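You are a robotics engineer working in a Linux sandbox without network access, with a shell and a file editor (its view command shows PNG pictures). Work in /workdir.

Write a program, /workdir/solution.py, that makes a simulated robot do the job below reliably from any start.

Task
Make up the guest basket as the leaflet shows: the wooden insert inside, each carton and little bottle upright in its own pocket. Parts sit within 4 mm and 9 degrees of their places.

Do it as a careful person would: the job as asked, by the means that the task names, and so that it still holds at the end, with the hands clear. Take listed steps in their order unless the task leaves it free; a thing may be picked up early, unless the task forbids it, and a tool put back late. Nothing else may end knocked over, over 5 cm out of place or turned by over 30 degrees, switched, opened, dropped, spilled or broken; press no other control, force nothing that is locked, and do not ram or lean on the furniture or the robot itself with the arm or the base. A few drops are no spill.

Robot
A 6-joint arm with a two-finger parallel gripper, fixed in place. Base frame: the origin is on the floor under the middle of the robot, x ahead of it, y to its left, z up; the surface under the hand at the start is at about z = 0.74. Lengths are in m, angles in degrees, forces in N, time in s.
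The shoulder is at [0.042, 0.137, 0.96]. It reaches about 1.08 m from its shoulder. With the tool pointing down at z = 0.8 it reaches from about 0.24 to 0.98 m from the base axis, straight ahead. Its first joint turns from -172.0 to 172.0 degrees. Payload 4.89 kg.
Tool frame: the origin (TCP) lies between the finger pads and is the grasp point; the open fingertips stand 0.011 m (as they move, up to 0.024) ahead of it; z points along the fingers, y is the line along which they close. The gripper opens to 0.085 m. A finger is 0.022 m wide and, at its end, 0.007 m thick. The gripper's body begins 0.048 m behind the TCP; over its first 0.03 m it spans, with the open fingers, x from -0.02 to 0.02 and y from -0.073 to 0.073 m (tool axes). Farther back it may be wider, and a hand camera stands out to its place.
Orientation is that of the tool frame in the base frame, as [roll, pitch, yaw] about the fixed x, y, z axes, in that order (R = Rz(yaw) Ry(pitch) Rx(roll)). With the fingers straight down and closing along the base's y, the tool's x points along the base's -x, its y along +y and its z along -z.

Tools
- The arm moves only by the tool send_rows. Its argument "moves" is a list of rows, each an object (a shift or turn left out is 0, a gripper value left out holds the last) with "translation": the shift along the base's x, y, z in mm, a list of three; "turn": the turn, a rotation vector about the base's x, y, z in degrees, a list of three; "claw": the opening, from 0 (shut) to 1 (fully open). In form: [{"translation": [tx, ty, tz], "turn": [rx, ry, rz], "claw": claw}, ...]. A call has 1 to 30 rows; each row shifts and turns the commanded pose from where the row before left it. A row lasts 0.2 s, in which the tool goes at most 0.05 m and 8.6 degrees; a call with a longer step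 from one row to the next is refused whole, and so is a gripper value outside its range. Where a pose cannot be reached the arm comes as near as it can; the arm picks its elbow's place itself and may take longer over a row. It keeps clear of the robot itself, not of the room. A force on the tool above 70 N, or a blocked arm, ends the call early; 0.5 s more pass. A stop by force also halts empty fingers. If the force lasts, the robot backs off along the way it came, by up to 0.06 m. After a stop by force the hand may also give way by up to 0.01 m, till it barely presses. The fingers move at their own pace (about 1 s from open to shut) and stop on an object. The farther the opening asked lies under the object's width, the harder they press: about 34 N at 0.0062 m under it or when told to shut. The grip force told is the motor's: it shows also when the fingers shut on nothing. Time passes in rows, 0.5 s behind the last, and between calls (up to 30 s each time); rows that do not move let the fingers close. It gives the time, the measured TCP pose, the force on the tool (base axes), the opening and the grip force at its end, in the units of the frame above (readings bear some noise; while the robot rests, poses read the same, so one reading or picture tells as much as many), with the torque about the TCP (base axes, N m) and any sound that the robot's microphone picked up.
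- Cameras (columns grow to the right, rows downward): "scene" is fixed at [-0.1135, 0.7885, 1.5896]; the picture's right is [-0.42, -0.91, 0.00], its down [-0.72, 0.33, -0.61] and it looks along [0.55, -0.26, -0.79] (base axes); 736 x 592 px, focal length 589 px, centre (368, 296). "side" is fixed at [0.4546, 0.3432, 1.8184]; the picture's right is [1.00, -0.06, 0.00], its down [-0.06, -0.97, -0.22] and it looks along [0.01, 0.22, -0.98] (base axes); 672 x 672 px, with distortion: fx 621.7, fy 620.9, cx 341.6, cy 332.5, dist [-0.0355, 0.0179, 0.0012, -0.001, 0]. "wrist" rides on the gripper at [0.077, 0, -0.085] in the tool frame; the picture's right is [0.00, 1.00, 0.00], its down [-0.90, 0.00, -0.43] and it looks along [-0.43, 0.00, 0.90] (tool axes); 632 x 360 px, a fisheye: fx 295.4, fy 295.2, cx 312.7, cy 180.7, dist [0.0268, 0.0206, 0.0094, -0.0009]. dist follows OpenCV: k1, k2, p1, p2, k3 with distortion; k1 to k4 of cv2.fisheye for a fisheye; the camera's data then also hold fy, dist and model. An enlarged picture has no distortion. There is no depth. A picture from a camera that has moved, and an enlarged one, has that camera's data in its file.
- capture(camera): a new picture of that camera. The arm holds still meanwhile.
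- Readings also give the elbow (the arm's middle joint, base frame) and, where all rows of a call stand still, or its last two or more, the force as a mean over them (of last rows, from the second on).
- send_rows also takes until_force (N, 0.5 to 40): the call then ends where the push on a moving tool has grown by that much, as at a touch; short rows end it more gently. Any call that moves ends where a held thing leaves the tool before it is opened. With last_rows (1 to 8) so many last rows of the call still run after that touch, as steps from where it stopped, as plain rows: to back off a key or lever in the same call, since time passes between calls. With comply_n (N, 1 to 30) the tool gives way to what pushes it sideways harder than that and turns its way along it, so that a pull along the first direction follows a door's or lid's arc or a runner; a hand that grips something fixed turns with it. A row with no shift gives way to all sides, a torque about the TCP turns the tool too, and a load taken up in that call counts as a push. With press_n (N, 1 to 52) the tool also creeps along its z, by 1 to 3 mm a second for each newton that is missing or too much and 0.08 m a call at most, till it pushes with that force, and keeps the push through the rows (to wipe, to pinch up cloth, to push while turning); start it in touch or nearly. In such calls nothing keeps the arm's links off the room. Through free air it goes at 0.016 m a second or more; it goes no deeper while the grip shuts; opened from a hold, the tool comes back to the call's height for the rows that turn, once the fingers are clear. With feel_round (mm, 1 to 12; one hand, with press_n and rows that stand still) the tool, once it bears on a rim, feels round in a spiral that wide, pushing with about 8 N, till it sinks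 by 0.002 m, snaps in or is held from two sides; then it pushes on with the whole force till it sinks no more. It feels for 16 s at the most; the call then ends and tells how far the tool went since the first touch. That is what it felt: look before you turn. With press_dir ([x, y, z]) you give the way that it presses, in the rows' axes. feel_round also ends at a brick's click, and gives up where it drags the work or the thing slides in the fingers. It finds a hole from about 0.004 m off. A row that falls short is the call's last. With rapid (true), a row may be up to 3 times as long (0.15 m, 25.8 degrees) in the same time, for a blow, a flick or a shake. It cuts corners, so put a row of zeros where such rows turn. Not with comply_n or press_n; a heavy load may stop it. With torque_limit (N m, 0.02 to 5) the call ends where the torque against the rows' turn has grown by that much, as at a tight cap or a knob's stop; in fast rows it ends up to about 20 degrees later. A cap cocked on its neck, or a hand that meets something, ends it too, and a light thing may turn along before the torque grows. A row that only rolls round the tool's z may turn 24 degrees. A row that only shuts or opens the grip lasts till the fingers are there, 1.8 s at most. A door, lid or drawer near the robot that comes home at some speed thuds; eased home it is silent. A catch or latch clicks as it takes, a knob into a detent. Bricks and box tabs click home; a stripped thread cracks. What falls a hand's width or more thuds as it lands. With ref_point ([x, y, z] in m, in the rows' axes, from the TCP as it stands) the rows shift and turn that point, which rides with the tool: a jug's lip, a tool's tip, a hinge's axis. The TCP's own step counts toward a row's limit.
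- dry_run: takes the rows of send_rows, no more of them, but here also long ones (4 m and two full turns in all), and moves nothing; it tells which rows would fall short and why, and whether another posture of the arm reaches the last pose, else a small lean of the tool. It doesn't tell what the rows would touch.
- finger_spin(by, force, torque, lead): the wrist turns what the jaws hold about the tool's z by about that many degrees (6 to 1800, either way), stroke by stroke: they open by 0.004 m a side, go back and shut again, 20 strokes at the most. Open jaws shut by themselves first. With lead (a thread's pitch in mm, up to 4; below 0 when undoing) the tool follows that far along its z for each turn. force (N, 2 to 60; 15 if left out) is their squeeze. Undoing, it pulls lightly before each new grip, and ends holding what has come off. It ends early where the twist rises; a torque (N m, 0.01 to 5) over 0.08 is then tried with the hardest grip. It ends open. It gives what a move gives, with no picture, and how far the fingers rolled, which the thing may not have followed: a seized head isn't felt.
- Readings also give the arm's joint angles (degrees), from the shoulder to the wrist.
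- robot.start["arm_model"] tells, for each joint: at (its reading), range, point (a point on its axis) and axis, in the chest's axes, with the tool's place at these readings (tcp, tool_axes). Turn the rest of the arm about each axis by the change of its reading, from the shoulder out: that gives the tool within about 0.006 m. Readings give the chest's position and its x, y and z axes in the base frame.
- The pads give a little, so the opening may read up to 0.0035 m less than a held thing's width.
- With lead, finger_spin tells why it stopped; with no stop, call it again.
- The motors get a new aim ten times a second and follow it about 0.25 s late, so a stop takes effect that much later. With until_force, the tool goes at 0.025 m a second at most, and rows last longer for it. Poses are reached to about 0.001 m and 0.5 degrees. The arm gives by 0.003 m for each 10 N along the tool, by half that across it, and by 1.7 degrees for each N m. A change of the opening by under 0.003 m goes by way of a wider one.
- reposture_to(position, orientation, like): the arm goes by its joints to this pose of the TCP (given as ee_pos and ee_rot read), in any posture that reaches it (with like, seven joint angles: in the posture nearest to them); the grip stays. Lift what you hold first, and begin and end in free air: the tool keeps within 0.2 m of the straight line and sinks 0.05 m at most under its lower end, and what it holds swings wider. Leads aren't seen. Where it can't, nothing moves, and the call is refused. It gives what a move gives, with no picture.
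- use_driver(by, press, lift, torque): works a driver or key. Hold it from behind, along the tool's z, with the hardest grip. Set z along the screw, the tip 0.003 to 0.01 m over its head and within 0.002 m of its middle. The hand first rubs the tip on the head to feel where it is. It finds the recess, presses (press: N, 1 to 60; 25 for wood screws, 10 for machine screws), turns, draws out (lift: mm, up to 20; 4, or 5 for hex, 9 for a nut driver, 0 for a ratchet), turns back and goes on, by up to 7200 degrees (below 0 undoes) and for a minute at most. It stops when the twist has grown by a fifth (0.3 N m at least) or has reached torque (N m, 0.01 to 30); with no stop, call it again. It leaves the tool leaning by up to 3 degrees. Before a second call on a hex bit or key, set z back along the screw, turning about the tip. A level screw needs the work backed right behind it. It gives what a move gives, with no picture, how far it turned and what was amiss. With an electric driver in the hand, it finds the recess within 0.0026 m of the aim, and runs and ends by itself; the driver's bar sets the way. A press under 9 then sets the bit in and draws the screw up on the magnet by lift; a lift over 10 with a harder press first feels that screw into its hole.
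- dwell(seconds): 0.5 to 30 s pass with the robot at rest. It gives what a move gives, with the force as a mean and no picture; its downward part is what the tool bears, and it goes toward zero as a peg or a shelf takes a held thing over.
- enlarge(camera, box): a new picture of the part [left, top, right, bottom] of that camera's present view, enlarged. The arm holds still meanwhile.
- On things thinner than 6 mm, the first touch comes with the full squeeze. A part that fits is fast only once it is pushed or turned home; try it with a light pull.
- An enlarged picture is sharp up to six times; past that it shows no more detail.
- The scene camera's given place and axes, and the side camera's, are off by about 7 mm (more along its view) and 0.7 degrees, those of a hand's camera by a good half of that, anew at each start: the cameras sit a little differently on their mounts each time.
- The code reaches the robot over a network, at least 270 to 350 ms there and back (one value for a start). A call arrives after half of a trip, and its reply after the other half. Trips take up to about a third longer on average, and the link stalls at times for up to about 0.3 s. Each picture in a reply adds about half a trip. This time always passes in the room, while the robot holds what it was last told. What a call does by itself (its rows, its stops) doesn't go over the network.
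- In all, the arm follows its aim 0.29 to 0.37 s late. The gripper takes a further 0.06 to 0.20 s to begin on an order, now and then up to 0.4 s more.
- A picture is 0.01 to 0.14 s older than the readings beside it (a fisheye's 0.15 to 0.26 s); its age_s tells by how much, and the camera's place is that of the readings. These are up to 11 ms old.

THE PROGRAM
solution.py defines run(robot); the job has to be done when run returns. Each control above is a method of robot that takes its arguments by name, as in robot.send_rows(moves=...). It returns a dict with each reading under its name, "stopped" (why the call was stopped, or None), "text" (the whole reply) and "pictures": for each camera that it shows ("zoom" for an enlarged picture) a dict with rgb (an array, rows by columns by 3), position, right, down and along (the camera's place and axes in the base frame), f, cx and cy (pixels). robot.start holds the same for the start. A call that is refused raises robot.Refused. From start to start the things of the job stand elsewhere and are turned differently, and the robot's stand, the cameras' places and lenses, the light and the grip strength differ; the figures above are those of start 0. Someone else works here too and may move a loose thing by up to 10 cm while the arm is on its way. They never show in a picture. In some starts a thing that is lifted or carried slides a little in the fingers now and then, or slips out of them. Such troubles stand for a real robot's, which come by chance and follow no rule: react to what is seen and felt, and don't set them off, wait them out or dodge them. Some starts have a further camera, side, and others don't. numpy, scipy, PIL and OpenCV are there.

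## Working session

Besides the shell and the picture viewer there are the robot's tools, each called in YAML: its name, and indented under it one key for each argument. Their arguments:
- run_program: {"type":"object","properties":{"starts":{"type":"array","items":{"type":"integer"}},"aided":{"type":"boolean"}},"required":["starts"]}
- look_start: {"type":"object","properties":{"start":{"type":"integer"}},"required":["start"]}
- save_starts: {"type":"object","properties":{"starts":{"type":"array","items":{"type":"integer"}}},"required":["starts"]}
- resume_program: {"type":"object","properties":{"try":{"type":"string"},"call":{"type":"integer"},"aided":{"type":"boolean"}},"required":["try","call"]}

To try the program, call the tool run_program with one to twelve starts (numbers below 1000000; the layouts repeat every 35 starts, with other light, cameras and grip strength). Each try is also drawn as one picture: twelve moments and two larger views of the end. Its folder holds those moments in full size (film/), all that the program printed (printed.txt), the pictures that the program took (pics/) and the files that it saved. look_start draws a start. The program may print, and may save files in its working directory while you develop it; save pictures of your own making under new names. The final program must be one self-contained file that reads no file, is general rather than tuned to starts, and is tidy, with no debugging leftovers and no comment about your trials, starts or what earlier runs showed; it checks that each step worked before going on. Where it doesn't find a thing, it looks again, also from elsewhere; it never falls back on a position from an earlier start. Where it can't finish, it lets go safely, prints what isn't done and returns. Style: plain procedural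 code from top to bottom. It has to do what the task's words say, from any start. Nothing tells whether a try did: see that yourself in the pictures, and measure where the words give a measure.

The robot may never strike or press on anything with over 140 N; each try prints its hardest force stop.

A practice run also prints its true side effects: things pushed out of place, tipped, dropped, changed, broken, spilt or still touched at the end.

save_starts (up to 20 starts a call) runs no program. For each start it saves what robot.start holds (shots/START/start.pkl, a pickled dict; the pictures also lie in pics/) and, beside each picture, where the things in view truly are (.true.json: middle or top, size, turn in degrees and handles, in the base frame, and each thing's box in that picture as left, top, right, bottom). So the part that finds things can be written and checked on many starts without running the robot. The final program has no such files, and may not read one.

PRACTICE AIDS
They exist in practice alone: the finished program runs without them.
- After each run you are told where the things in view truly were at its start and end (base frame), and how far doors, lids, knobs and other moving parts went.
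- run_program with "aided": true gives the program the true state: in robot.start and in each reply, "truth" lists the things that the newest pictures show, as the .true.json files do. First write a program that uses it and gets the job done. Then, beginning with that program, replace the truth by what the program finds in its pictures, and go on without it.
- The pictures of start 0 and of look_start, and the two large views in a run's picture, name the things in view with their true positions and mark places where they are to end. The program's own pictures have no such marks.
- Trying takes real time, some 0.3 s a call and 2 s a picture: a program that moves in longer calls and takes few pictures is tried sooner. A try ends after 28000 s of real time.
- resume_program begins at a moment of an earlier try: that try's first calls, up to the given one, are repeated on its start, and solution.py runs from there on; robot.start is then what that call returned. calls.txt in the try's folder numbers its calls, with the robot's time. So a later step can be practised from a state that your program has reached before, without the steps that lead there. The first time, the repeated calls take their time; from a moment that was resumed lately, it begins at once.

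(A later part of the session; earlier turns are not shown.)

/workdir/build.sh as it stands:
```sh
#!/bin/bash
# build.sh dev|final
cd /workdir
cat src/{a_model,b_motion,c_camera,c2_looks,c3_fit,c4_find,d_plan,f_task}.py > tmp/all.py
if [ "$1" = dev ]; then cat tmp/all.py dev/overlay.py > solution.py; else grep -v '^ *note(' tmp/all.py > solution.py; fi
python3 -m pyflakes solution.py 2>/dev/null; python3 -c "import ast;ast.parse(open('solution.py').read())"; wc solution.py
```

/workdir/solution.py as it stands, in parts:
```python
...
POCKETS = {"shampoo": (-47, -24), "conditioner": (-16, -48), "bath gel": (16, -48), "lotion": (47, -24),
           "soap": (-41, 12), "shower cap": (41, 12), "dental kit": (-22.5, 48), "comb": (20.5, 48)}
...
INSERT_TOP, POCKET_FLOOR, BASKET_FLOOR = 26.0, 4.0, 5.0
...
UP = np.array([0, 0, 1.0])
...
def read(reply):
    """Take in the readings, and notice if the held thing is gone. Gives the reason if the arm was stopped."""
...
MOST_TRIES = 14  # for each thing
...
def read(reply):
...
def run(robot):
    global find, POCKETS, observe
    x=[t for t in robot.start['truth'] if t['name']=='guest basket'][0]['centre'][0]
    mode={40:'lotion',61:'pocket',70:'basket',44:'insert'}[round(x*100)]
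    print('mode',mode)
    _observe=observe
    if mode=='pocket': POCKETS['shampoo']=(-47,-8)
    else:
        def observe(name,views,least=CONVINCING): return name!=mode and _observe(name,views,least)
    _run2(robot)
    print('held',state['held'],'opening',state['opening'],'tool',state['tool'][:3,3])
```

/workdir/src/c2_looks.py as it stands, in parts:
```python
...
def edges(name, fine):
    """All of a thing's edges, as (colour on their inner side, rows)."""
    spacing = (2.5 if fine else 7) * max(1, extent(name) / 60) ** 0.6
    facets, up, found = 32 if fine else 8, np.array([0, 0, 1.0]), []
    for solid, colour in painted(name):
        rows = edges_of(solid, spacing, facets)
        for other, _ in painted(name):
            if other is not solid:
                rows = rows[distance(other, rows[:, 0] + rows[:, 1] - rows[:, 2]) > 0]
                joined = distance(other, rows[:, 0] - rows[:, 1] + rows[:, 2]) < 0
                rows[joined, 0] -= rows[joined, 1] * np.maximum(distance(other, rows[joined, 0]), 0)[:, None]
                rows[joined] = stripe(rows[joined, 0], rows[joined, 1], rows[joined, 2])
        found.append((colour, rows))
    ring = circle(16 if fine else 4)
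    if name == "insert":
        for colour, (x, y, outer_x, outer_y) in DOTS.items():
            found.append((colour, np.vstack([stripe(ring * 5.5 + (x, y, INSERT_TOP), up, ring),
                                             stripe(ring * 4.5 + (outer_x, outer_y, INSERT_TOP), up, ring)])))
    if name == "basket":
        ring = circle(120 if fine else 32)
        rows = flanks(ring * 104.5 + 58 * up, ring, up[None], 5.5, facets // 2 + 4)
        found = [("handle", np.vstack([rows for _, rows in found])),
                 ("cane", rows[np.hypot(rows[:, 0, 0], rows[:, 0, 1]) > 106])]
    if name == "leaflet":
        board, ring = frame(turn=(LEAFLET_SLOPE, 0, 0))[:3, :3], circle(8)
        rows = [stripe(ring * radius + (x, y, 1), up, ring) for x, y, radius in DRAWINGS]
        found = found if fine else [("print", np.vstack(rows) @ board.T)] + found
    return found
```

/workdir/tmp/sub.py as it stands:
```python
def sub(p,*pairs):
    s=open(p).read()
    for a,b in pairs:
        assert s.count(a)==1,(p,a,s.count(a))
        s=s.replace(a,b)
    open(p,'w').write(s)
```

run_program:
  starts: [45,86,57,1007]
  aided: true

```text
start 45: the program ran to its end; ended at 492 s after 262 calls; force stops 0; side effects: none; picture: runs/028_start45/film.png
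truly, at the start (base frame, m): guest basket middle [0.397, 0.441, 0.784], turned -139.0 degrees; wooden insert middle [0.307, 0.694, 0.773], turned 32.0 degrees; guest soap carton middle [0.536, 0.556, 0.766], turned 42.0 degrees; shower cap carton middle [0.574, 0.495, 0.776], turned -68.0 degrees; dental kit carton middle [0.536, 0.254, 0.748], turned 45.0 degrees; comb carton middle [0.67, 0.325, 0.748], turned 61.0 degrees; guest shampoo miniature middle [0.259, 0.547, 0.767], turned -49.0 degrees; guest conditioner miniature middle [0.053, 0.698, 0.767], turned 113.0 degrees; guest bath gel miniature middle [0.254, 0.868, 0.767], turned 31.0 degrees; guest lotion miniature middle [0.198, 0.581, 0.767], turned 157.0 degrees
truly, at the end (base frame, m): guest basket middle [0.397, 0.441, 0.784], turned -139.0 degrees; wooden insert middle [0.396, 0.439, 0.778], turned 40.0 degrees; guest soap carton middle [0.536, 0.556, 0.766], turned 42.0 degrees; shower cap carton middle [0.574, 0.495, 0.776], turned -68.0 degrees; dental kit carton middle [0.536, 0.254, 0.748], turned 45.0 degrees; comb carton middle [0.67, 0.325, 0.748], turned 61.0 degrees; guest shampoo miniature middle [0.376, 0.39, 0.776], turned -54.0 degrees; guest conditioner miniature middle [0.415, 0.392, 0.776], turned 59.0 degrees; guest bath gel miniature middle [0.439, 0.413, 0.776], turned 5.0 degrees; guest lotion miniature middle [0.198, 0.581, 0.767], turned 157.0 degrees
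mode lotion
Not in place: lotion, soap, shower cap, dental kit, comb
held None opening 32.099999999999994 tool [ 426.8  365.2 1137. ]

start 86: the program crashed; ended at 1310 s after 753 calls; force stops 0; side effects: hk shampoo is still touched; picture: runs/028_start86/film.png
truly, at the start (base frame, m): guest basket middle [0.609, 0.583, 0.784], turned 43.0 degrees; wooden insert middle [0.433, 0.863, 0.773], turned 31.0 degrees; guest soap carton middle [0.793, 0.448, 0.766], turned -121.0 degrees; shower cap carton middle [0.886, 0.445, 0.776], turned 70.0 degrees; dental kit carton middle [0.646, 0.288, 0.748], turned 71.0 degrees; comb carton middle [0.739, 0.384, 0.748], turned 41.0 degrees; guest shampoo miniature middle [0.32, 0.727, 0.767], turned -137.0 degrees; guest conditioner miniature middle [0.228, 0.858, 0.767], turned 159.0 degrees; guest bath gel miniature middle [0.412, 0.596, 0.767], turned -102.0 degrees; guest lotion miniature middle [0.451, 0.648, 0.767], turned 65.0 degrees
truly, at the end (base frame, m): guest basket middle [0.61, 0.584, 0.784], turned 43.0 degrees; wooden insert middle [0.609, 0.584, 0.778], turned 43.0 degrees; guest soap carton middle [0.793, 0.448, 0.766], turned -121.0 degrees; shower cap carton middle [0.886, 0.445, 0.776], turned 70.0 degrees; dental kit carton middle [0.646, 0.288, 0.748], turned 71.0 degrees; comb carton middle [0.739, 0.384, 0.748], turned 41.0 degrees; guest shampoo miniature middle [0.58, 0.547, 0.869], turned -68.0 degrees; guest conditioner miniature middle [0.228, 0.858, 0.767], turned 159.0 degrees; guest bath gel miniature middle [0.412, 0.596, 0.767], turned -102.0 degrees; guest lotion miniature middle [0.451, 0.648, 0.767], turned 65.0 degrees; leaflet middle [0.802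, 0.802, 0.873], turned -45.0 degrees
mode pocket
Traceback (most recent call last):
  File "solution.py", line 1843, in run
    _run2(robot)
    ~~~~~^^^^^^^
  File "solution.py", line 1829, in run
    try: _run(robot)
         ~~~~^^^^^^^
  File "solution.py", line 1747, in run
    work(tries)
    ~~~~^^^^^^^
  File "solution.py", line 1726, in work
    put(plan)
    ~~~^^^^^^
  File "solution.py", line 1686, in put
    place = plan["homeward"] and lower(lambda: home_goals(name), base, mouth)
                                 ~~~~~^^^^^^^^^^^^^^^^^^^^^^^^^^^^^^^^^^^^^^^
  File "solution.py", line 1613, in lower
    free = travel(raised(tool, CARRY - place["pose"][2, 3]))
  File "solution.py", line 1804, in travel
    ok=_travel(*a)
  File "solution.py", line 438, in travel
    return follow(legs, 36 if state["held"] else 44, opening) and size((state["tool"] - target)[:3, 3]) < 10
           ~~~~~~^^^^^^^^^^^^^^^^^^^^^^^^^^^^^^^^^^^^^^^^^^^^
  File "solution.py", line 352, in follow
    free = not any(send(rows[first:first + 30], **options) for first in range(0, len(rows), 30))
               ~~~^^^^^^^^^^^^^^^^^^^^^^^^^^^^^^^^^^^^^^^^^^^^^^^^^^^^^^^^^^^^^^^^^^^^^^^^^^^^^^
  File "solution.py", line 352, in <genexpr>
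    free = not any(send(rows[first:first + 30], **options) for first in range(0, len(rows), 30))
                   ~~~~^^^^^^^^^^^^^^^^^^^^^^^^^^^^^^^^^^^
  File "solution.py", line 320, in send
    return read(state["robot"].send_rows(moves=rows, **options))
  File "solution.py", line 1792, in read
    if LOG['calls']>750: raise RuntimeError('dev cap')
                         ^^^^^^^^^^^^^^^^^^^^^^^^^^^^^
RuntimeError: dev cap

start 57: the program ran to its end; ended at 218 s after 89 calls; force stops 0; side effects: none; picture: runs/028_start57/film.png
truly, at the start (base frame, m): guest basket middle [0.698, 0.098, 0.784], turned -92.0 degrees; wooden insert middle [0.705, 0.321, 0.773], turned -89.0 degrees; guest soap carton middle [0.909, -0.122, 0.766], turned -26.0 degrees; shower cap carton middle [0.798, -0.162, 0.776], turned 43.0 degrees; dental kit carton middle [0.472, -0.147, 0.748], turned -34.0 degrees; comb carton middle [0.627, -0.171, 0.748], turned 32.0 degrees; guest shampoo miniature middle [0.466, 0.419, 0.767], turned 8.0 degrees; guest conditioner miniature middle [0.577, 0.469, 0.767], turned 92.0 degrees; guest bath gel miniature middle [0.468, 0.493, 0.767], turned -134.0 degrees; guest lotion miniature middle [0.521, 0.137, 0.767], turned 108.0 degrees
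truly, at the end (base frame, m): guest basket middle [0.698, 0.098, 0.784], turned -92.0 degrees; wooden insert middle [0.705, 0.321, 0.773], turned -89.0 degrees; guest soap carton middle [0.909, -0.122, 0.766], turned -26.0 degrees; shower cap carton middle [0.798, -0.162, 0.776], turned 43.0 degrees; dental kit carton middle [0.472, -0.147, 0.748], turned -34.0 degrees; comb carton middle [0.627, -0.171, 0.748], turned 32.0 degrees; guest shampoo miniature middle [0.466, 0.419, 0.767], turned 8.0 degrees; guest conditioner miniature middle [0.577, 0.469, 0.767], turned 92.0 degrees; guest bath gel miniature middle [0.468, 0.493, 0.767], turned -134.0 degrees; guest lotion miniature middle [0.521, 0.137, 0.767], turned 108.0 degrees
mode basket
Not in place: insert, shampoo, conditioner, bath gel, lotion, soap, shower cap, dental kit, comb
held None opening 85.2 tool [ 482.   327.1 1214.5]

start 1007: the program ran to its end; ended at 180 s after 89 calls; force stops 0; side effects: none; picture: runs/028_start1007/film.png
truly, at the start (base frame, m): guest basket middle [0.436, 0.63, 0.784], turned 39.0 degrees; wooden insert middle [0.33, 0.932, 0.773], turned -147.0 degrees; guest soap carton middle [0.364, 0.353, 0.766], turned -95.0 degrees; shower cap carton middle [0.748, 0.362, 0.776], turned 84.0 degrees; dental kit carton middle [0.571, 0.368, 0.748], turned 36.0 degrees; comb carton middle [0.612, 0.459, 0.748], turned 60.0 degrees; guest shampoo miniature middle [0.248, 0.472, 0.767], turned -151.0 degrees; guest conditioner miniature middle [0.302, 0.717, 0.767], turned -165.0 degrees; guest bath gel miniature middle [0.175, 0.909, 0.767], turned -115.0 degrees; guest lotion miniature middle [0.247, 0.657, 0.767], turned 54.0 degrees
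truly, at the end (base frame, m): guest basket middle [0.436, 0.63, 0.784], turned 39.0 degrees; wooden insert middle [0.33, 0.932, 0.773], turned -147.0 degrees; guest soap carton middle [0.364, 0.353, 0.766], turned -95.0 degrees; shower cap carton middle [0.748, 0.362, 0.776], turned 84.0 degrees; dental kit carton middle [0.571, 0.368, 0.748], turned 36.0 degrees; comb carton middle [0.612, 0.459, 0.748], turned 60.0 degrees; guest shampoo miniature middle [0.248, 0.472, 0.767], turned -151.0 degrees; guest conditioner miniature middle [0.302, 0.717, 0.767], turned -165.0 degrees; guest bath gel miniature middle [0.175, 0.909, 0.767], turned -115.0 degrees; guest lotion miniature middle [0.247, 0.657, 0.767], turned 54.0 degrees
mode insert
Not in place: insert, shampoo, conditioner, bath gel, lotion, soap, shower cap, dental kit, comb
held None opening 85.2 tool [  85.3  533.1 1214.1]
```

```bash
cd /workdir && grep -E " plan | take | down |!!|next" runs/028_start86/log.txt | cut -c1-120 | sed -n 5,50p; grep -c " down " runs/028_start86/log.txt; python3 - <<'E'
s=open('solution.py').read()
s=s.replace("global find, POCKETS, observe","global find, POCKETS, observe, MOST_TRIES").replace("if mode=='pocket': POCKETS['shampoo']=(-47,-8)","if mode=='pocket': POCKETS['shampoo']=(-47,-8); MOST_TRIES=2")
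open('solution.py','w').write(s)
E
```

```text
[ 90.3  43  19] next shampoo True 0
[ 90.3  43  20] plan shampoo home cost 0.1 tilt 0 w 23.6 36.6 at [ 0.   0.  61.2] back [ 0.  0. 30.]
[111.1  52  21] take shampoo True opening 23.4
[127.6  61  23] down [-0.2 -0.6 21.7] True
[140.2  70  25] down [-0.3 -0.2 21.9] True
[152.9  79  27] down [-0.1  2.  21.7] True
[165.5  88  30] down [-1.  -1.4 22.1] True
[178.3  97  32] down [ 2.  -1.  21.8] True
[190.9 106  34] down [-1.1 -0.2 22.2] True
[214.2 116  41] down [-1.7 -0.9  0.2] True
[228.7 126  42] next shampoo True 1
[228.7 126  42] plan shampoo home cost 0.1 tilt 0 w 23.6 36.6 at [ 0.   0.  61.2] back [ 0.  0. 30.]
[249.0 135  43] take shampoo True opening 23.2
[265.5 144  46] down [ 1.3  0.4 22. ] True
[278.4 153  48] down [ 0.2  0.  21.9] True
[290.9 162  51] down [ 0.8 -0.1 22. ] True
[303.7 171  53] down [-1.3 -0.1 21.8] True
[316.5 180  55] down [ 1.  -1.7 22. ] True
[329.2 189  58] down [-2.   1.7 21.8] True
[353.5 199  65] down [-0.6 -0.7 -0.1] True
[367.4 209  67] next shampoo True 2
[367.4 209  67] plan shampoo home cost 1.0 tilt 0 w 23.6 36.6 at [ 0.   0.  61.2] back [ 0.  0. 30.]
[388.4 218  68] take shampoo True opening 23.8
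[404.9 227  71] down [-0.8  0.1 22.1] True
[417.6 236  73] down [ 1.  -0.7 22. ] True
[430.6 245  75] down [ 1.4  0.4 22.1] True
[443.4 254  78] down [-1.9 -0.7 22. ] True
[456.3 263  80] down [ 0.5 -1.4 22. ] True
[468.8 272  83] down [-0.   1.5 22.2] True
[493.0 282  90] down [-0.  -0.7  0.1] True
[507.1 292  91] next shampoo True 3
[507.1 292  92] plan shampoo home cost 1.2 tilt 15 w 23.6 36.6 at [ 5.   0.  64.5] back [ 0.  0. 30.]
[528.5 301  93] take shampoo True opening 23.5
[545.1 310  95] down [ 1.2  0.  22. ] True
[547.0 313  96] !! SHOW shampoo
[570.4 325 100] down [-1.7 -0.4 22.1] True
[572.3 328 101] !! SHOW shampoo
[595.6 340 104] down [ 1.8 -0.5 22.2] True
[597.5 343 105] !! SHOW shampoo
[621.0 355 108] down [-1.4 -2.7 22.2] True
[622.9 358 109] !! SHOW shampoo
[646.4 370 112] down [-0.7 -1.  21.9] True
[648.2 373 113] !! SHOW shampoo
[658.8 377 114] !! DROPPED shampoo [534.5 596.6 912.8]
[658.8 377 114] !! TRAVEL failed in lower [576.1 542.6 907.1]
[658.8 377 114] next shampoo True 4
48
```

run_program:
  starts: [86]
  aided: true

```text
start 86: the program ran to its end; ended at 517 s after 296 calls; force stops 0; side effects: none; picture: runs/029_start86/film.png
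truly, at the start (base frame, m): guest basket middle [0.609, 0.583, 0.784], turned 43.0 degrees; wooden insert middle [0.433, 0.863, 0.773], turned 31.0 degrees; guest soap carton middle [0.793, 0.448, 0.766], turned -121.0 degrees; shower cap carton middle [0.886, 0.445, 0.776], turned 70.0 degrees; dental kit carton middle [0.646, 0.288, 0.748], turned 71.0 degrees; comb carton middle [0.739, 0.384, 0.748], turned 41.0 degrees; guest shampoo miniature middle [0.32, 0.727, 0.767], turned -137.0 degrees; guest conditioner miniature middle [0.228, 0.858, 0.767], turned 159.0 degrees; guest bath gel miniature middle [0.412, 0.596, 0.767], turned -102.0 degrees; guest lotion miniature middle [0.451, 0.648, 0.767], turned 65.0 degrees
truly, at the end (base frame, m): guest basket middle [0.609, 0.583, 0.784], turned 43.0 degrees; wooden insert middle [0.61, 0.584, 0.778], turned 43.0 degrees; guest soap carton middle [0.793, 0.448, 0.766], turned -121.0 degrees; shower cap carton middle [0.886, 0.445, 0.776], turned 70.0 degrees; dental kit carton middle [0.646, 0.288, 0.748], turned 71.0 degrees; comb carton middle [0.739, 0.384, 0.748], turned 41.0 degrees; guest shampoo miniature middle [0.348, 0.768, 0.767], turned -167.0 degrees; guest conditioner miniature middle [0.631, 0.539, 0.776], turned 165.0 degrees; guest bath gel miniature middle [0.654, 0.56, 0.776], turned -104.0 degrees; guest lotion miniature middle [0.66, 0.599, 0.776], turned 58.0 degrees; leaflet middle [0.802, 0.802, 0.873], turned -45.0 degrees
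mode pocket
Not in place: shampoo, soap, shower cap, dental kit, comb
held None opening 32.099999999999994 tool [ 606.7  602.5 1150. ]
```

```bash
cd /workdir && python3 - <<'E'
exec(open('tmp/sub.py').read())
sub('src/c2_looks.py',('facets, up, found = 32 if fine else 8, np.array([0, 0, 1.0]), []','facets, found = 32 if fine else 8, []'),
('(x, y, INSERT_TOP), up, ring)','(x, y, INSERT_TOP), UP, ring)'),('(outer_x, outer_y, INSERT_TOP), up, ring)','(outer_x, outer_y, INSERT_TOP), UP, ring)'),
('58 * up, ring, up[None]','58 * UP, ring, UP[None]'),('(x, y, 1), up, ring)','(x, y, 1), UP, ring)'))
E
./build.sh final; grep -nE "\bup\b" solution.py | grep -v '"""' | grep -v "#"; grep -nE "note|truth|open\(|pickle|start ?[0-9]|trial|debug" solution.py; awk 'length>120' solution.py; grep -n "print(" solution.py
python3 - <<'E'
import ast,builtins,re
src=open('solution.py').read(); t=ast.parse(src)
top={n.name for n in t.body if isinstance(n,ast.FunctionDef)}|{x.id for n in t.body if isinstance(n,ast.Assign) for g in n.targets for x in ast.walk(g) if isinstance(x,ast.Name)}
used={n.id for n in ast.walk(t) if isinstance(n,ast.Name) and isinstance(n.ctx,ast.Load)}
print('unused top',top-used)
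for f in t.body:
    if isinstance(f,ast.FunctionDef):
        st={n.id for n in ast.walk(f) if isinstance(n,ast.Name) and isinstance(n.ctx,ast.Store)}|{a.arg for a in ast.walk(f) if isinstance(a,ast.arg)}|{n.name for n in ast.walk(f) if isinstance(n,(ast.FunctionDef,ast.ExceptHandler)) and n is not f}
        ld={n.id for n in ast.walk(f) if isinstance(n,ast.Name) and isinstance(n.ctx,ast.Load)}
        if st-ld-{'_'}: print(f.name,'unused',st-ld-{'_'})
        u=ld-st-top-set(dir(builtins))-{'np','cv2','Rotation','lru_cache','product','permutations'}
        if u: print(f.name,'undefined',u)
E
mkdir -p old/v8 && cp -r src solution.py old/v8/; md5sum solution.py
```

```text
 1745 10886 83475 solution.py
4:its origin in the middle of its foot, z up along it and x along its width.
1745:    print("Not in place: " + ", ".join(undone) if undone else "The guest basket is made up.")
1745:    print("Not in place: " + ", ".join(undone) if undone else "The guest basket is made up.")
unused top {'run'}
2d9dc779c88b5a7a49e5c181836f7f28  solution.py
```

run_program:
  starts: [1012,1013,1014,1015,1016,1017,1018,1019,1020,1021,1022,1023]

```text
start 1012: the program ran to its end; ended at 527 s after 267 calls; force stops 0; side effects: none; picture: runs/030_start1012/film.png
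truly, at the start (base frame, m): guest basket middle [0.502, 0.593, 0.784], turned -48.0 degrees; wooden insert middle [0.217, 0.766, 0.773], turned 134.0 degrees; guest soap carton middle [0.354, 0.511, 0.766], turned 77.0 degrees; shower cap carton middle [0.82, 0.427, 0.776], turned 104.0 degrees; dental kit carton middle [0.588, 0.27, 0.748], turned 38.0 degrees; comb carton middle [0.677, 0.391, 0.748], turned 39.0 degrees; guest shampoo miniature middle [0.402, 0.367, 0.767], turned -83.0 degrees; guest conditioner miniature middle [0.222, 0.591, 0.767], turned 35.0 degrees; guest bath gel miniature middle [0.38, 0.46, 0.767], turned 120.0 degrees; guest lotion miniature middle [0.014, 0.74, 0.767], turned -21.0 degrees
truly, at the end (base frame, m): guest basket middle [0.502, 0.594, 0.784], turned -48.0 degrees; wooden insert middle [0.503, 0.593, 0.778], turned -48.0 degrees; guest soap carton middle [0.485, 0.631, 0.775], turned 132.0 degrees; shower cap carton middle [0.54, 0.571, 0.785], turned -48.0 degrees; dental kit carton middle [0.523, 0.642, 0.845], turned -48.0 degrees; comb carton middle [0.551, 0.61, 0.845], turned -48.0 degrees; guest shampoo miniature middle [0.454, 0.612, 0.776], turned -26.0 degrees; guest conditioner miniature middle [0.456, 0.573, 0.776], turned 40.0 degrees; guest bath gel miniature middle [0.478, 0.549, 0.776], turned 93.0 degrees; guest lotion miniature middle [0.516, 0.542, 0.776], turned -110.0 degrees; leaflet middle [0.695, 0.767, 0.873], turned -45.0 degrees
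The guest basket is made up.

start 1013: the program ran to its end; ended at 539 s after 273 calls; force stops 0; side effects: none; picture: runs/030_start1013/film.png
truly, at the start (base frame, m): guest basket middle [0.573, 0.56, 0.784], turned -41.0 degrees; wooden insert middle [0.377, 0.955, 0.773], turned -143.0 degrees; guest soap carton middle [0.908, 0.322, 0.766], turned 113.0 degrees; shower cap carton middle [0.703, 0.685, 0.776], turned -117.0 degrees; dental kit carton middle [0.642, 0.274, 0.748], turned 31.0 degrees; comb carton middle [0.747, 0.371, 0.748], turned 71.0 degrees; guest shampoo miniature middle [0.336, 0.579, 0.767], turned -128.0 degrees; guest conditioner miniature middle [0.38, 0.643, 0.767], turned 47.0 degrees; guest bath gel miniature middle [0.158, 0.72, 0.767], turned 172.0 degrees; guest lotion miniature middle [0.282, 0.546, 0.767], turned -52.0 degrees
truly, at the end (base frame, m): guest basket middle [0.572, 0.559, 0.784], turned -41.0 degrees; wooden insert middle [0.573, 0.56, 0.778], turned -41.0 degrees; guest soap carton middle [0.55, 0.595, 0.775], turned 139.0 degrees; shower cap carton middle [0.613, 0.543, 0.785], turned 139.0 degrees; dental kit carton middle [0.587, 0.611, 0.845], turned -41.0 degrees; comb carton middle [0.619, 0.583, 0.845], turned -39.0 degrees; guest shampoo miniature middle [0.521, 0.573, 0.776], turned -85.0 degrees; guest conditioner miniature middle [0.529, 0.534, 0.776], turned 50.0 degrees; guest bath gel miniature middle [0.553, 0.513, 0.776], turned 85.0 degrees; guest lotion miniature middle [0.593, 0.511, 0.776], turned -117.0 degrees
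The guest basket is made up.

start 1014: the program ran to its end; ended at 470 s after 242 calls; force stops 0; side effects: none; picture: runs/030_start1014/film.png
truly, at the start (base frame, m): guest basket middle [0.54, 0.534, 0.784], turned -46.0 degrees; wooden insert middle [0.436, 0.779, 0.773], turned 145.0 degrees; guest soap carton middle [0.52, 0.261, 0.766], turned 144.0 degrees; shower cap carton middle [0.721, 0.309, 0.776], turned -41.0 degrees; dental kit carton middle [0.669, 0.259, 0.748], turned 55.0 degrees; comb carton middle [0.764, 0.34, 0.748], turned 49.0 degrees; guest shampoo miniature middle [0.354, 0.64, 0.767], turned -18.0 degrees; guest conditioner miniature middle [0.406, 0.445, 0.767], turned -14.0 degrees; guest bath gel miniature middle [0.256, 0.732, 0.767], turned 8.0 degrees; guest lotion miniature middle [0.316, 0.548, 0.767], turned 36.0 degrees
truly, at the end (base frame, m): guest basket middle [0.541, 0.534, 0.784], turned -46.0 degrees; wooden insert middle [0.541, 0.535, 0.778], turned -47.0 degrees; guest soap carton middle [0.522, 0.572, 0.775], turned 133.0 degrees; shower cap carton middle [0.578, 0.513, 0.785], turned -47.0 degrees; dental kit carton middle [0.56, 0.584, 0.845], turned -47.0 degrees; comb carton middle [0.589, 0.552, 0.845], turned -46.0 degrees; guest shampoo miniature middle [0.492, 0.552, 0.776], turned 15.0 degrees; guest conditioner miniature middle [0.495, 0.514, 0.776], turned 15.0 degrees; guest bath gel miniature middle [0.517, 0.491, 0.776], turned -91.0 degrees; guest lotion miniature middle [0.556, 0.484, 0.776], turned -26.0 degrees; leaflet middle [0.758, 0.647, 0.873], turned -47.0 degrees
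The guest basket is made up.

start 1015: the program ran to its end; ended at 496 s after 251 calls; force stops 0; side effects: none; picture: runs/030_start1015/film.png
truly, at the start (base frame, m): guest basket middle [0.331, 0.509, 0.784], turned 42.0 degrees; wooden insert middle [0.551, 0.697, 0.773], turned 168.0 degrees; guest soap carton middle [0.794, 0.534, 0.766], turned -25.0 degrees; shower cap carton middle [0.801, 0.309, 0.776], turned 144.0 degrees; dental kit carton middle [0.566, 0.417, 0.748], turned 28.0 degrees; comb carton middle [0.671, 0.502, 0.748], turned 16.0 degrees; guest shampoo miniature middle [0.312, 0.728, 0.767], turned 72.0 degrees; guest conditioner miniature middle [0.379, 0.761, 0.767], turned 102.0 degrees; guest bath gel miniature middle [0.177, 0.841, 0.767], turned -32.0 degrees; guest lotion miniature middle [0.218, 0.881, 0.767], turned -39.0 degrees
truly, at the end (base frame, m): guest basket middle [0.33, 0.509, 0.784], turned 43.0 degrees; wooden insert middle [0.331, 0.509, 0.778], turned 43.0 degrees; guest soap carton middle [0.293, 0.49, 0.775], turned 43.0 degrees; shower cap carton middle [0.353, 0.546, 0.785], turned -137.0 degrees; dental kit carton middle [0.283, 0.529, 0.845], turned -137.0 degrees; comb carton middle [0.312, 0.558, 0.845], turned -137.0 degrees; guest shampoo miniature middle [0.313, 0.459, 0.776], turned 71.0 degrees; guest conditioner miniature middle [0.353, 0.463, 0.776], turned 95.0 degrees; guest bath gel miniature middle [0.374, 0.485, 0.776], turned -60.0 degrees; guest lotion miniature middle [0.382, 0.523, 0.776], turned -45.0 degrees
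The guest basket is made up.

start 1016: the program ran to its end; ended at 493 s after 256 calls; force stops 0; side effects: none; picture: runs/030_start1016/film.png
truly, at the start (base frame, m): guest basket middle [0.471, 0.601, 0.784], turned -42.0 degrees; wooden insert middle [0.309, 0.789, 0.773], turned -60.0 degrees; guest soap carton middle [0.648, 0.495, 0.766], turned 81.0 degrees; shower cap carton middle [0.772, 0.425, 0.776], turned 77.0 degrees; dental kit carton middle [0.481, 0.34, 0.748], turned 54.0 degrees; comb carton middle [0.634, 0.398, 0.748], turned 38.0 degrees; guest shampoo miniature middle [0.104, 0.611, 0.767], turned 12.0 degrees; guest conditioner miniature middle [0.266, 0.512, 0.767], turned 78.0 degrees; guest bath gel miniature middle [0.192, 0.609, 0.767], turned 158.0 degrees; guest lotion miniature middle [0.055, 0.818, 0.767], turned -23.0 degrees
truly, at the end (base frame, m): guest basket middle [0.471, 0.601, 0.784], turned -42.0 degrees; wooden insert middle [0.47, 0.601, 0.778], turned -42.0 degrees; guest soap carton middle [0.448, 0.638, 0.775], turned 138.0 degrees; shower cap carton middle [0.509, 0.582, 0.785], turned -42.0 degrees; dental kit carton middle [0.485, 0.652, 0.845], turned -43.0 degrees; comb carton middle [0.517, 0.623, 0.845], turned -42.0 degrees; guest shampoo miniature middle [0.419, 0.615, 0.776], turned 26.0 degrees; guest conditioner miniature middle [0.426, 0.577, 0.776], turned 107.0 degrees; guest bath gel miniature middle [0.45, 0.555, 0.776], turned 71.0 degrees; guest lotion miniature middle [0.488, 0.552, 0.776], turned -108.0 degrees
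The guest basket is made up.

start 1017: the program ran to its end; ended at 492 s after 241 calls; force stops 0; side effects: none; picture: runs/030_start1017/film.png
truly, at the start (base frame, m): guest basket middle [0.559, 0.612, 0.784], turned -42.0 degrees; wooden insert middle [0.38, 0.811, 0.773], turned -33.0 degrees; guest soap carton middle [0.448, 0.464, 0.766], turned -26.0 degrees; shower cap carton middle [0.733, 0.435, 0.776], turned 132.0 degrees; dental kit carton middle [0.543, 0.341, 0.748], turned 32.0 degrees; comb carton middle [0.724, 0.368, 0.748], turned 48.0 degrees; guest shampoo miniature middle [0.169, 0.811, 0.767], turned 50.0 degrees; guest conditioner miniature middle [0.32, 0.941, 0.767], turned 57.0 degrees; guest bath gel miniature middle [0.351, 0.59, 0.767], turned -75.0 degrees; guest lotion miniature middle [0.251, 0.941, 0.767], turned -139.0 degrees
truly, at the end (base frame, m): guest basket middle [0.559, 0.612, 0.784], turned -41.0 degrees; wooden insert middle [0.559, 0.612, 0.778], turned -42.0 degrees; guest soap carton middle [0.537, 0.648, 0.775], turned -42.0 degrees; shower cap carton middle [0.597, 0.594, 0.785], turned 138.0 degrees; dental kit carton middle [0.573, 0.663, 0.845], turned -42.0 degrees; comb carton middle [0.605, 0.635, 0.845], turned -42.0 degrees; guest shampoo miniature middle [0.507, 0.625, 0.776], turned 64.0 degrees; guest conditioner miniature middle [0.514, 0.586, 0.776], turned 53.0 degrees; guest bath gel miniature middle [0.538, 0.566, 0.776], turned -158.0 degrees; guest lotion miniature middle [0.577, 0.562, 0.776], turned 144.0 degrees; leaflet middle [0.737, 0.785, 0.873], turned -42.0 degrees
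The guest basket is made up.

start 1018: the program ran to its end; ended at 600 s after 301 calls; force stops 0; side effects: none; picture: runs/030_start1018/film.png
truly, at the start (base frame, m): guest basket middle [0.528, 0.562, 0.784], turned -26.0 degrees; wooden insert middle [0.385, 0.801, 0.773], turned 34.0 degrees; guest soap carton middle [0.769, 0.44, 0.766], turned 147.0 degrees; shower cap carton middle [0.434, 0.316, 0.776], turned -59.0 degrees; dental kit carton middle [0.674, 0.25, 0.748], turned 58.0 degrees; comb carton middle [0.712, 0.357, 0.748], turned 53.0 degrees; guest shampoo miniature middle [0.172, 0.51, 0.767], turned 174.0 degrees; guest conditioner miniature middle [0.285, 0.695, 0.767], turned 101.0 degrees; guest bath gel miniature middle [0.244, 0.751, 0.767], turned 53.0 degrees; guest lotion miniature middle [0.225, 0.856, 0.767], turned -15.0 degrees
truly, at the end (base frame, m): guest basket middle [0.528, 0.563, 0.784], turned -26.0 degrees; wooden insert middle [0.527, 0.562, 0.778], turned -26.0 degrees; guest soap carton middle [0.496, 0.591, 0.775], turned 154.0 degrees; shower cap carton middle [0.569, 0.554, 0.785], turned -26.0 degrees; dental kit carton middle [0.528, 0.614, 0.845], turned -26.0 degrees; comb carton middle [0.566, 0.596, 0.845], turned -26.0 degrees; guest shampoo miniature middle [0.475, 0.561, 0.776], turned 70.0 degrees; guest conditioner miniature middle [0.492, 0.526, 0.776], turned 116.0 degrees; guest bath gel miniature middle [0.521, 0.512, 0.776], turned -18.0 degrees; guest lotion miniature middle [0.559, 0.52, 0.776], turned -72.0 degrees; leaflet middle [0.779, 0.715, 0.873], turned -37.0 degrees
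The guest basket is made up.

start 1019: the program ran to its end; ended at 495 s after 256 calls; force stops 0; side effects: none; picture: runs/030_start1019/film.png
truly, at the start (base frame, m): guest basket middle [0.304, 0.546, 0.784], turned 138.0 degrees; wooden insert middle [0.346, 0.908, 0.773], turned 123.0 degrees; guest soap carton middle [0.658, 0.551, 0.766], turned -120.0 degrees; shower cap carton middle [0.565, 0.636, 0.776], turned 174.0 degrees; dental kit carton middle [0.558, 0.387, 0.748], turned 75.0 degrees; comb carton middle [0.6, 0.499, 0.748], turned 41.0 degrees; guest shampoo miniature middle [0.604, 0.717, 0.767], turned -141.0 degrees; guest conditioner miniature middle [0.148, 0.626, 0.767], turned -131.0 degrees; guest bath gel miniature middle [0.111, 0.935, 0.767], turned 9.0 degrees; guest lotion miniature middle [0.3, 0.763, 0.767], turned 180.0 degrees
truly, at the end (base frame, m): guest basket middle [0.304, 0.546, 0.784], turned 138.0 degrees; wooden insert middle [0.304, 0.547, 0.778], turned -42.0 degrees; guest soap carton middle [0.282, 0.583, 0.775], turned -42.0 degrees; shower cap carton middle [0.342, 0.528, 0.785], turned -42.0 degrees; dental kit carton middle [0.319, 0.598, 0.845], turned -42.0 degrees; comb carton middle [0.351, 0.569, 0.845], turned -42.0 degrees; guest shampoo miniature middle [0.254, 0.561, 0.776], turned -113.0 degrees; guest conditioner miniature middle [0.26, 0.522, 0.776], turned -126.0 degrees; guest bath gel miniature middle [0.283, 0.501, 0.776], turned 63.0 degrees; guest lotion miniature middle [0.322, 0.498, 0.776], turned 107.0 degrees
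The guest basket is made up.

start 1020: the program ran to its end; ended at 470 s after 243 calls; force stops 0; side effects: none; picture: runs/030_start1020/film.png
truly, at the start (base frame, m): guest basket middle [0.599, 0.622, 0.784], turned 119.0 degrees; wooden insert middle [0.429, 0.935, 0.773], turned 86.0 degrees; guest soap carton middle [0.594, 0.311, 0.766], turned 10.0 degrees; shower cap carton middle [0.828, 0.474, 0.776], turned -84.0 degrees; dental kit carton middle [0.723, 0.306, 0.748], turned 48.0 degrees; comb carton middle [0.766, 0.364, 0.748], turned 45.0 degrees; guest shampoo miniature middle [0.337, 0.637, 0.767], turned -158.0 degrees; guest conditioner miniature middle [0.42, 0.729, 0.767], turned 129.0 degrees; guest bath gel miniature middle [0.245, 0.535, 0.767], turned 100.0 degrees; guest lotion miniature middle [0.289, 0.661, 0.767], turned -166.0 degrees
truly, at the end (base frame, m): guest basket middle [0.6, 0.623, 0.784], turned 119.0 degrees; wooden insert middle [0.599, 0.623, 0.778], turned -62.0 degrees; guest soap carton middle [0.591, 0.665, 0.775], turned 118.0 degrees; shower cap carton middle [0.629, 0.592, 0.785], turned -62.0 degrees; dental kit carton middle [0.631, 0.667, 0.845], turned -62.0 degrees; comb carton middle [0.651, 0.628, 0.845], turned -62.0 degrees; guest shampoo miniature middle [0.556, 0.654, 0.776], turned -143.0 degrees; guest conditioner miniature middle [0.55, 0.615, 0.776], turned 122.0 degrees; guest bath gel miniature middle [0.565, 0.586, 0.776], turned 142.0 degrees; guest lotion miniature middle [0.6, 0.57, 0.776], turned 110.0 degrees; leaflet middle [0.799, 0.809, 0.873], turned -46.0 degrees
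The guest basket is made up.

start 1021: the program ran to its end; ended at 804 s after 401 calls; force stops 0; side effects: none; picture: runs/030_start1021/film.png
truly, at the start (base frame, m): guest basket middle [0.506, 0.5, 0.784], turned -49.0 degrees; wooden insert middle [0.404, 0.753, 0.773], turned -39.0 degrees; guest soap carton middle [0.539, 0.189, 0.766], turned 49.0 degrees; shower cap carton middle [0.716, 0.42, 0.776], turned 82.0 degrees; dental kit carton middle [0.611, 0.258, 0.748], turned 38.0 degrees; comb carton middle [0.699, 0.312, 0.748], turned 30.0 degrees; guest shampoo miniature middle [0.235, 0.822, 0.767], turned 122.0 degrees; guest conditioner miniature middle [0.174, 0.748, 0.767], turned 57.0 degrees; guest bath gel miniature middle [0.225, 0.706, 0.767], turned 161.0 degrees; guest lotion miniature middle [0.626, 0.62, 0.767], turned 130.0 degrees
truly, at the end (base frame, m): guest basket middle [0.506, 0.501, 0.784], turned -48.0 degrees; wooden insert middle [0.506, 0.503, 0.778], turned -49.0 degrees; guest soap carton middle [0.539, 0.189, 0.766], turned 49.0 degrees; shower cap carton middle [0.716, 0.419, 0.776], turned 82.0 degrees; dental kit carton middle [0.611, 0.258, 0.748], turned 38.0 degrees; comb carton middle [0.699, 0.312, 0.748], turned 30.0 degrees; guest shampoo miniature middle [0.457, 0.522, 0.776], turned 137.0 degrees; guest conditioner miniature middle [0.46, 0.483, 0.776], turned 59.0 degrees; guest bath gel miniature middle [0.481, 0.458, 0.776], turned -151.0 degrees; guest lotion miniature middle [0.687, 0.489, 0.752], turned -22.0 degrees
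Not in place: lotion, soap, shower cap, dental kit, comb

start 1022: the program ran to its end; ended at 593 s after 311 calls; force stops 0; side effects: none; picture: runs/030_start1022/film.png
truly, at the start (base frame, m): guest basket middle [0.591, 0.501, 0.784], turned -46.0 degrees; wooden insert middle [0.405, 0.683, 0.773], turned -43.0 degrees; guest soap carton middle [0.503, 0.303, 0.766], turned 112.0 degrees; shower cap carton middle [0.665, 0.633, 0.776], turned -31.0 degrees; dental kit carton middle [0.662, 0.206, 0.748], turned 70.0 degrees; comb carton middle [0.79, 0.334, 0.748], turned 24.0 degrees; guest shampoo miniature middle [0.305, 0.536, 0.767], turned -160.0 degrees; guest conditioner miniature middle [0.358, 0.499, 0.767], turned -60.0 degrees; guest bath gel miniature middle [0.43, 0.419, 0.767], turned -34.0 degrees; guest lotion miniature middle [0.384, 0.851, 0.767], turned 65.0 degrees
truly, at the end (base frame, m): guest basket middle [0.592, 0.501, 0.784], turned -46.0 degrees; wooden insert middle [0.592, 0.501, 0.778], turned -46.0 degrees; guest soap carton middle [0.573, 0.537, 0.775], turned 134.0 degrees; shower cap carton middle [0.629, 0.479, 0.785], turned -46.0 degrees; dental kit carton middle [0.611, 0.55, 0.845], turned -46.0 degrees; comb carton middle [0.641, 0.519, 0.845], turned -44.0 degrees; guest shampoo miniature middle [0.542, 0.517, 0.776], turned 128.0 degrees; guest conditioner miniature middle [0.548, 0.479, 0.776], turned -32.0 degrees; guest bath gel miniature middle [0.569, 0.456, 0.776], turned -83.0 degrees; guest lotion miniature middle [0.607, 0.45, 0.776], turned 5.0 degrees; leaflet middle [0.819, 0.687, 0.873], turned -48.0 degrees
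The guest basket is made up.

start 1023: the program ran to its end; ended at 461 s after 232 calls; force stops 0; side effects: none; picture: runs/030_start1023/film.png
truly, at the start (base frame, m): guest basket middle [0.538, 0.474, 0.784], turned -34.0 degrees; wooden insert middle [0.391, 0.674, 0.773], turned -38.0 degrees; guest soap carton middle [0.733, 0.374, 0.766], turned -102.0 degrees; shower cap carton middle [0.818, 0.161, 0.776], turned 121.0 degrees; dental kit carton middle [0.534, 0.194, 0.748], turned 31.0 degrees; comb carton middle [0.698, 0.262, 0.748], turned 51.0 degrees; guest shampoo miniature middle [0.309, 0.376, 0.767], turned -15.0 degrees; guest conditioner miniature middle [0.264, 0.76, 0.767], turned -141.0 degrees; guest bath gel miniature middle [0.286, 0.569, 0.767], turned 67.0 degrees; guest lotion miniature middle [0.185, 0.727, 0.767], turned 50.0 degrees
truly, at the end (base frame, m): guest basket middle [0.538, 0.474, 0.784], turned -34.0 degrees; wooden insert middle [0.538, 0.473, 0.778], turned -34.0 degrees; guest soap carton middle [0.511, 0.506, 0.775], turned 146.0 degrees; shower cap carton middle [0.579, 0.46, 0.785], turned 146.0 degrees; dental kit carton middle [0.546, 0.525, 0.845], turned -34.0 degrees; comb carton middle [0.581, 0.501, 0.845], turned -34.0 degrees; guest shampoo miniature middle [0.486, 0.479, 0.776], turned -46.0 degrees; guest conditioner miniature middle [0.498, 0.442, 0.776], turned -143.0 degrees; guest bath gel miniature middle [0.524, 0.424, 0.776], turned -8.0 degrees; guest lotion miniature middle [0.564, 0.426, 0.776], turned -17.0 degrees
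The guest basket is made up.
```

View /workdir/runs/030_start1021/film.png

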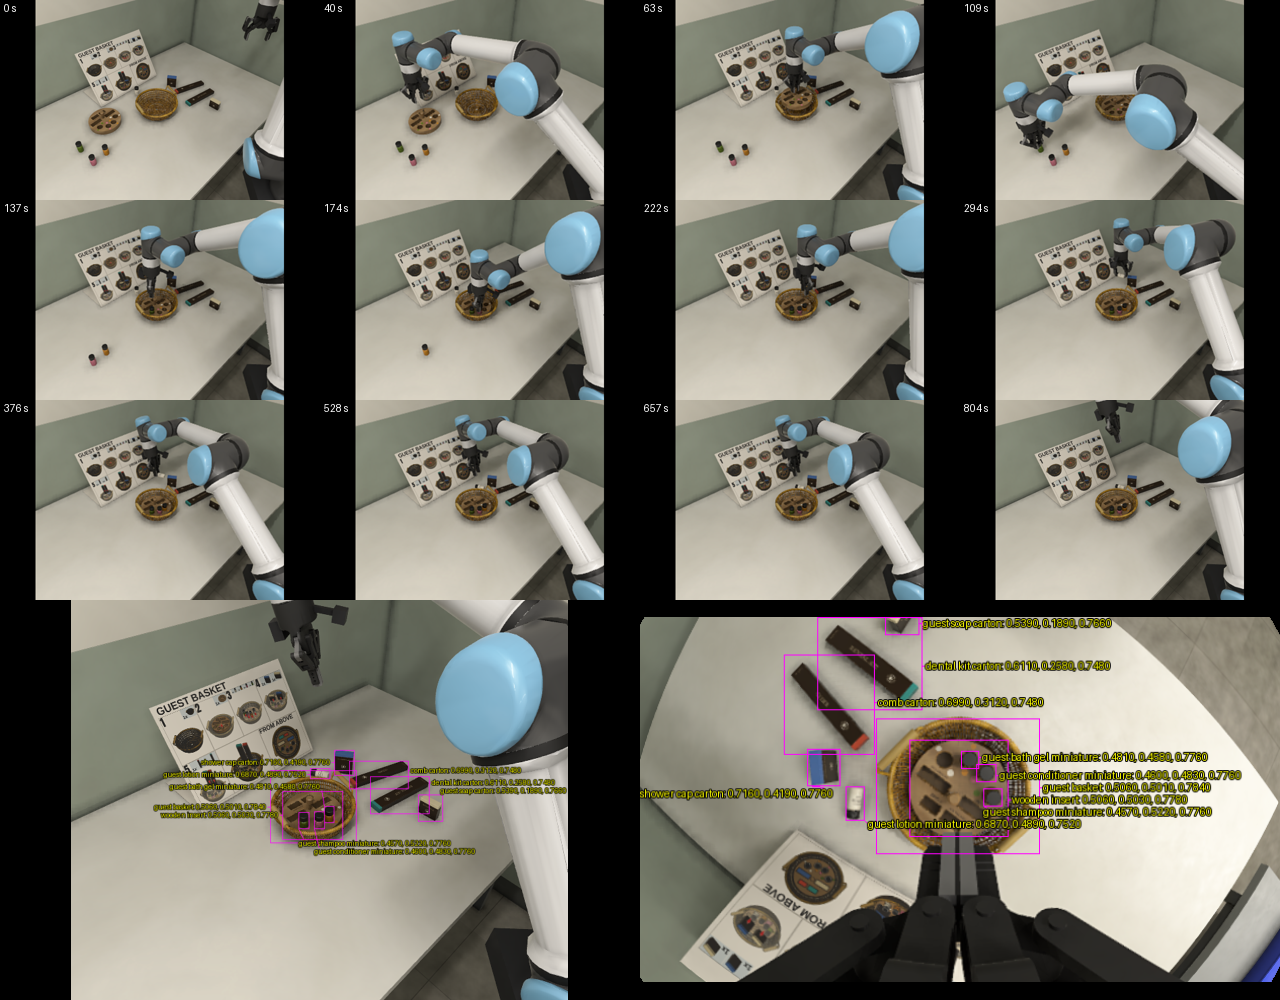

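```bash
cd /workdir && awk '{printf "%s:%s:%s ", $1,$2,substr($4,1,1)} END{print ""}' runs/030_start1021/calls.txt | cut -c900- | fold -w 3000 | head -2; ls runs/030_start1021/pics/*.png | wc -l
```

```text
:179.8:e 89:180.4:e 90:184.4:s 91:184.8:e 92:185.4:e 93:189.7:s 94:190.1:e 95:190.6:e 96:193.7:s 97:195.5:s 98:197.5:s 99:202.0:s 100:202.4:e 101:203.0:e 102:205.3:s 103:209.2:s 104:209.6:e 105:210.2:e 106:212.5:s 107:216.0:s 108:217.4:s 109:219.3:s 110:221.5:s 111:221.9:e 112:222.5:e 113:227.3:s 114:227.6:e 115:228.3:e 116:232.7:s 117:233.1:e 118:233.7:e 119:236.7:s 120:238.5:s 121:240.6:s 122:241.8:s 123:244.9:s 124:245.3:e 125:249.6:s 126:249.9:e 127:250.6:e 128:275.8:s 129:276.1:e 130:276.7:e 131:281.2:s 132:281.6:e 133:282.2:e 134:285.2:s 135:287.4:s 136:289.4:s 137:293.7:s 138:294.1:e 139:294.7:e 140:296.7:s 141:301.3:s 142:301.7:e 143:302.3:e 144:304.2:s 145:306.1:s 146:307.4:s 147:309.4:s 148:311.3:s 149:311.7:e 150:312.3:e 151:322.6:s 152:322.9:e 153:323.5:e 154:328.0:s 155:328.5:e 156:329.1:e 157:332.2:s 158:333.9:s 159:336.4:s 160:339.6:s 161:340.0:e 162:344.3:s 163:344.7:e 164:345.2:e 165:357.4:s 166:357.8:e 167:358.4:e 168:363.0:s 169:363.4:e 170:363.9:e 171:367.1:s 172:368.9:s 173:371.0:s 174:373.4:s 175:373.8:e 176:374.4:e 177:376.2:s 178:380.8:s 179:381.1:e 180:381.8:e 181:383.6:s 182:385.7:s 183:387.6:s 184:389.8:s 185:391.8:s 186:392.1:e 187:392.7:e 188:400.6:s 189:400.9:e 190:401.5:e 191:406.1:s 192:406.5:e 193:407.2:e 194:410.3:s 195:412.1:s 196:414.1:s 197:416.6:s 198:416.9:e 199:417.5:e 200:419.3:s 201:423.9:s 202:424.2:e 203:424.9:e 204:426.8:s 205:429.1:s 206:430.7:s 207:432.7:s 208:434.6:s 209:435.0:e 210:435.7:e 211:443.6:s 212:444.0:e 213:444.6:e 214:449.1:s 215:449.5:e 216:450.0:e 217:453.2:s 218:454.9:s 219:457.0:s 220:459.4:s 221:459.8:e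 222:460.4:e 223:462.2:s 224:466.8:s 225:467.2:e 226:467.8:e 227:469.6:s 228:471.6:s 229:472.9:s 230:474.9:s 231:477.0:s 232:477.4:e 233:478.0:e 234:486.0:s 235:486.4:e 236:487.0:e 237:491.5:s 238:491.9:e 239:492.6:e 240:495.7:s 241:497.3:s 242:499.3:s 243:501.6:s 244:502.0:e 245:502.6:e 246:504.4:s 247:509.0:s 248:509.3:e 249:509.9:e 250:511.8:s 251:513.9:s 252:515.8:s 253:517.8:s 254:519.8:s 255:520.1:e 256:520.7:e 257:528.4:s 258:528.8:e 259:529.4:e 260:533.9:s 261:534.3:e 262:534.9:e 263:538.1:s 264:539.8:s 265:541.8:s 266:544.3:s 267:544.7:e 268:545.3:e 269:547.2:s 270:551.8:s 271:552.2:e 272:553.0:e 273:554.9:s 274:556.9:s 275:558.8:s 276:560.8:s 277:562.7:s 278:563.1:e 279:563.6:e 280:571.4:s 281:571.8:e 282:572.3:e 283:576.9:s 284:577.3:e 285:577.9:e 286:580.9:s 287:582.7:s 288:584.8:s 289:587.2:s 290:587.5:e 291:588.1:e 292:589.9:s 293:594.5:s 294:594.9:e 295:595.4:e 296:597.3:s 297:599.4:s 298:601.4:s 299:603.4:s 300:605.4:s 301:605.8:e 302:606.3:e 303:613.9:s 304:614.2:e 305:614.8:e 306:619.3:s 307:619.8:e 308:620.3:e 309:623.5:s 310:625.3:s 311:627.3:s 312:629.7:s 313:630.1:e 314:630.7:e 315:632.5:s 316:637.1:s 317:637.5:e 318:638.1:e 319:639.9:s 320:642.0:s 321:644.0:s 322:646.0:s 323:648.0:s 324:648.5:e 325:649.0:e 326:656.6:s 327:657.0:e 328:657.6:e 329:662.2:s 330:662.6:e 331:663.2:e 332:666.3:s 333:668.0:s 334:670.0:s 335:672.5:s 336:672.8:e 337:673.4:e 338:675.2:s 33
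9:679.8:s 340:680.2:e 341:680.9:e 342:682.7:s 343:684.7:s 344:686.1:s 345:688.0:s 346:690.0:s 347:690.4:e 348:691.0:e 349:698.8:s 350:699.2:e 351:699.8:e 352:704.4:s 353:704.7:e 354:705.4:e 355:708.5:s 356:710.2:s 357:712.3:s 358:714.8:s 359:717.4:s 360:717.8:e 361:722.2:s 362:722.5:e 363:723.1:e 364:735.9:s 365:736.2:e 366:736.8:e 367:741.4:s 368:741.7:e 369:742.3:e 370:745.3:s 371:747.1:s 372:749.1:s 373:751.7:s 374:752.1:e 375:752.7:e 376:754.5:s 377:759.1:s 378:759.5:e 379:760.0:e 380:761.9:s 381:764.0:s 382:765.4:s 383:767.3:s 384:769.3:s 385:769.7:e 386:770.3:e 387:778.3:s 388:778.7:e 389:779.3:e 390:783.9:s 391:784.2:e 392:784.8:e 393:787.9:s 394:789.8:s 395:791.9:s 396:793.0:s 397:797.8:s 398:798.2:e 399:802.6:s 400:802.9:e 401:803.6:e 
182
```

```bash
cd /workdir && cat > tmp/pics.py <<'E'
import cv2,numpy as np,glob,sys,json
run,a,b,step=sys.argv[1],*map(int,sys.argv[2:5])
fs=sorted(glob.glob(f'runs/{run}/pics/*_zoom.png'),key=lambda f:int(f.split('/')[-1].split('_')[0]))
print(len(fs))
ims=[cv2.putText(cv2.resize(cv2.imread(f),(300,300),interpolation=cv2.INTER_AREA),'%d %s'%(i,f.split('/')[-1].split('_')[0]),(5,20),0,0.6,(0,0,255),2) for i,f in list(enumerate(fs))[a:b:step]]
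while len(ims)%5: ims.append(ims[0]*0)
cv2.imwrite('tmp/a.jpg',np.vstack([np.hstack(ims[i:i+5]) for i in range(0,len(ims),5)]))
E
python3 tmp/pics.py 030_start1021 51 76 1
```

```text
179
```

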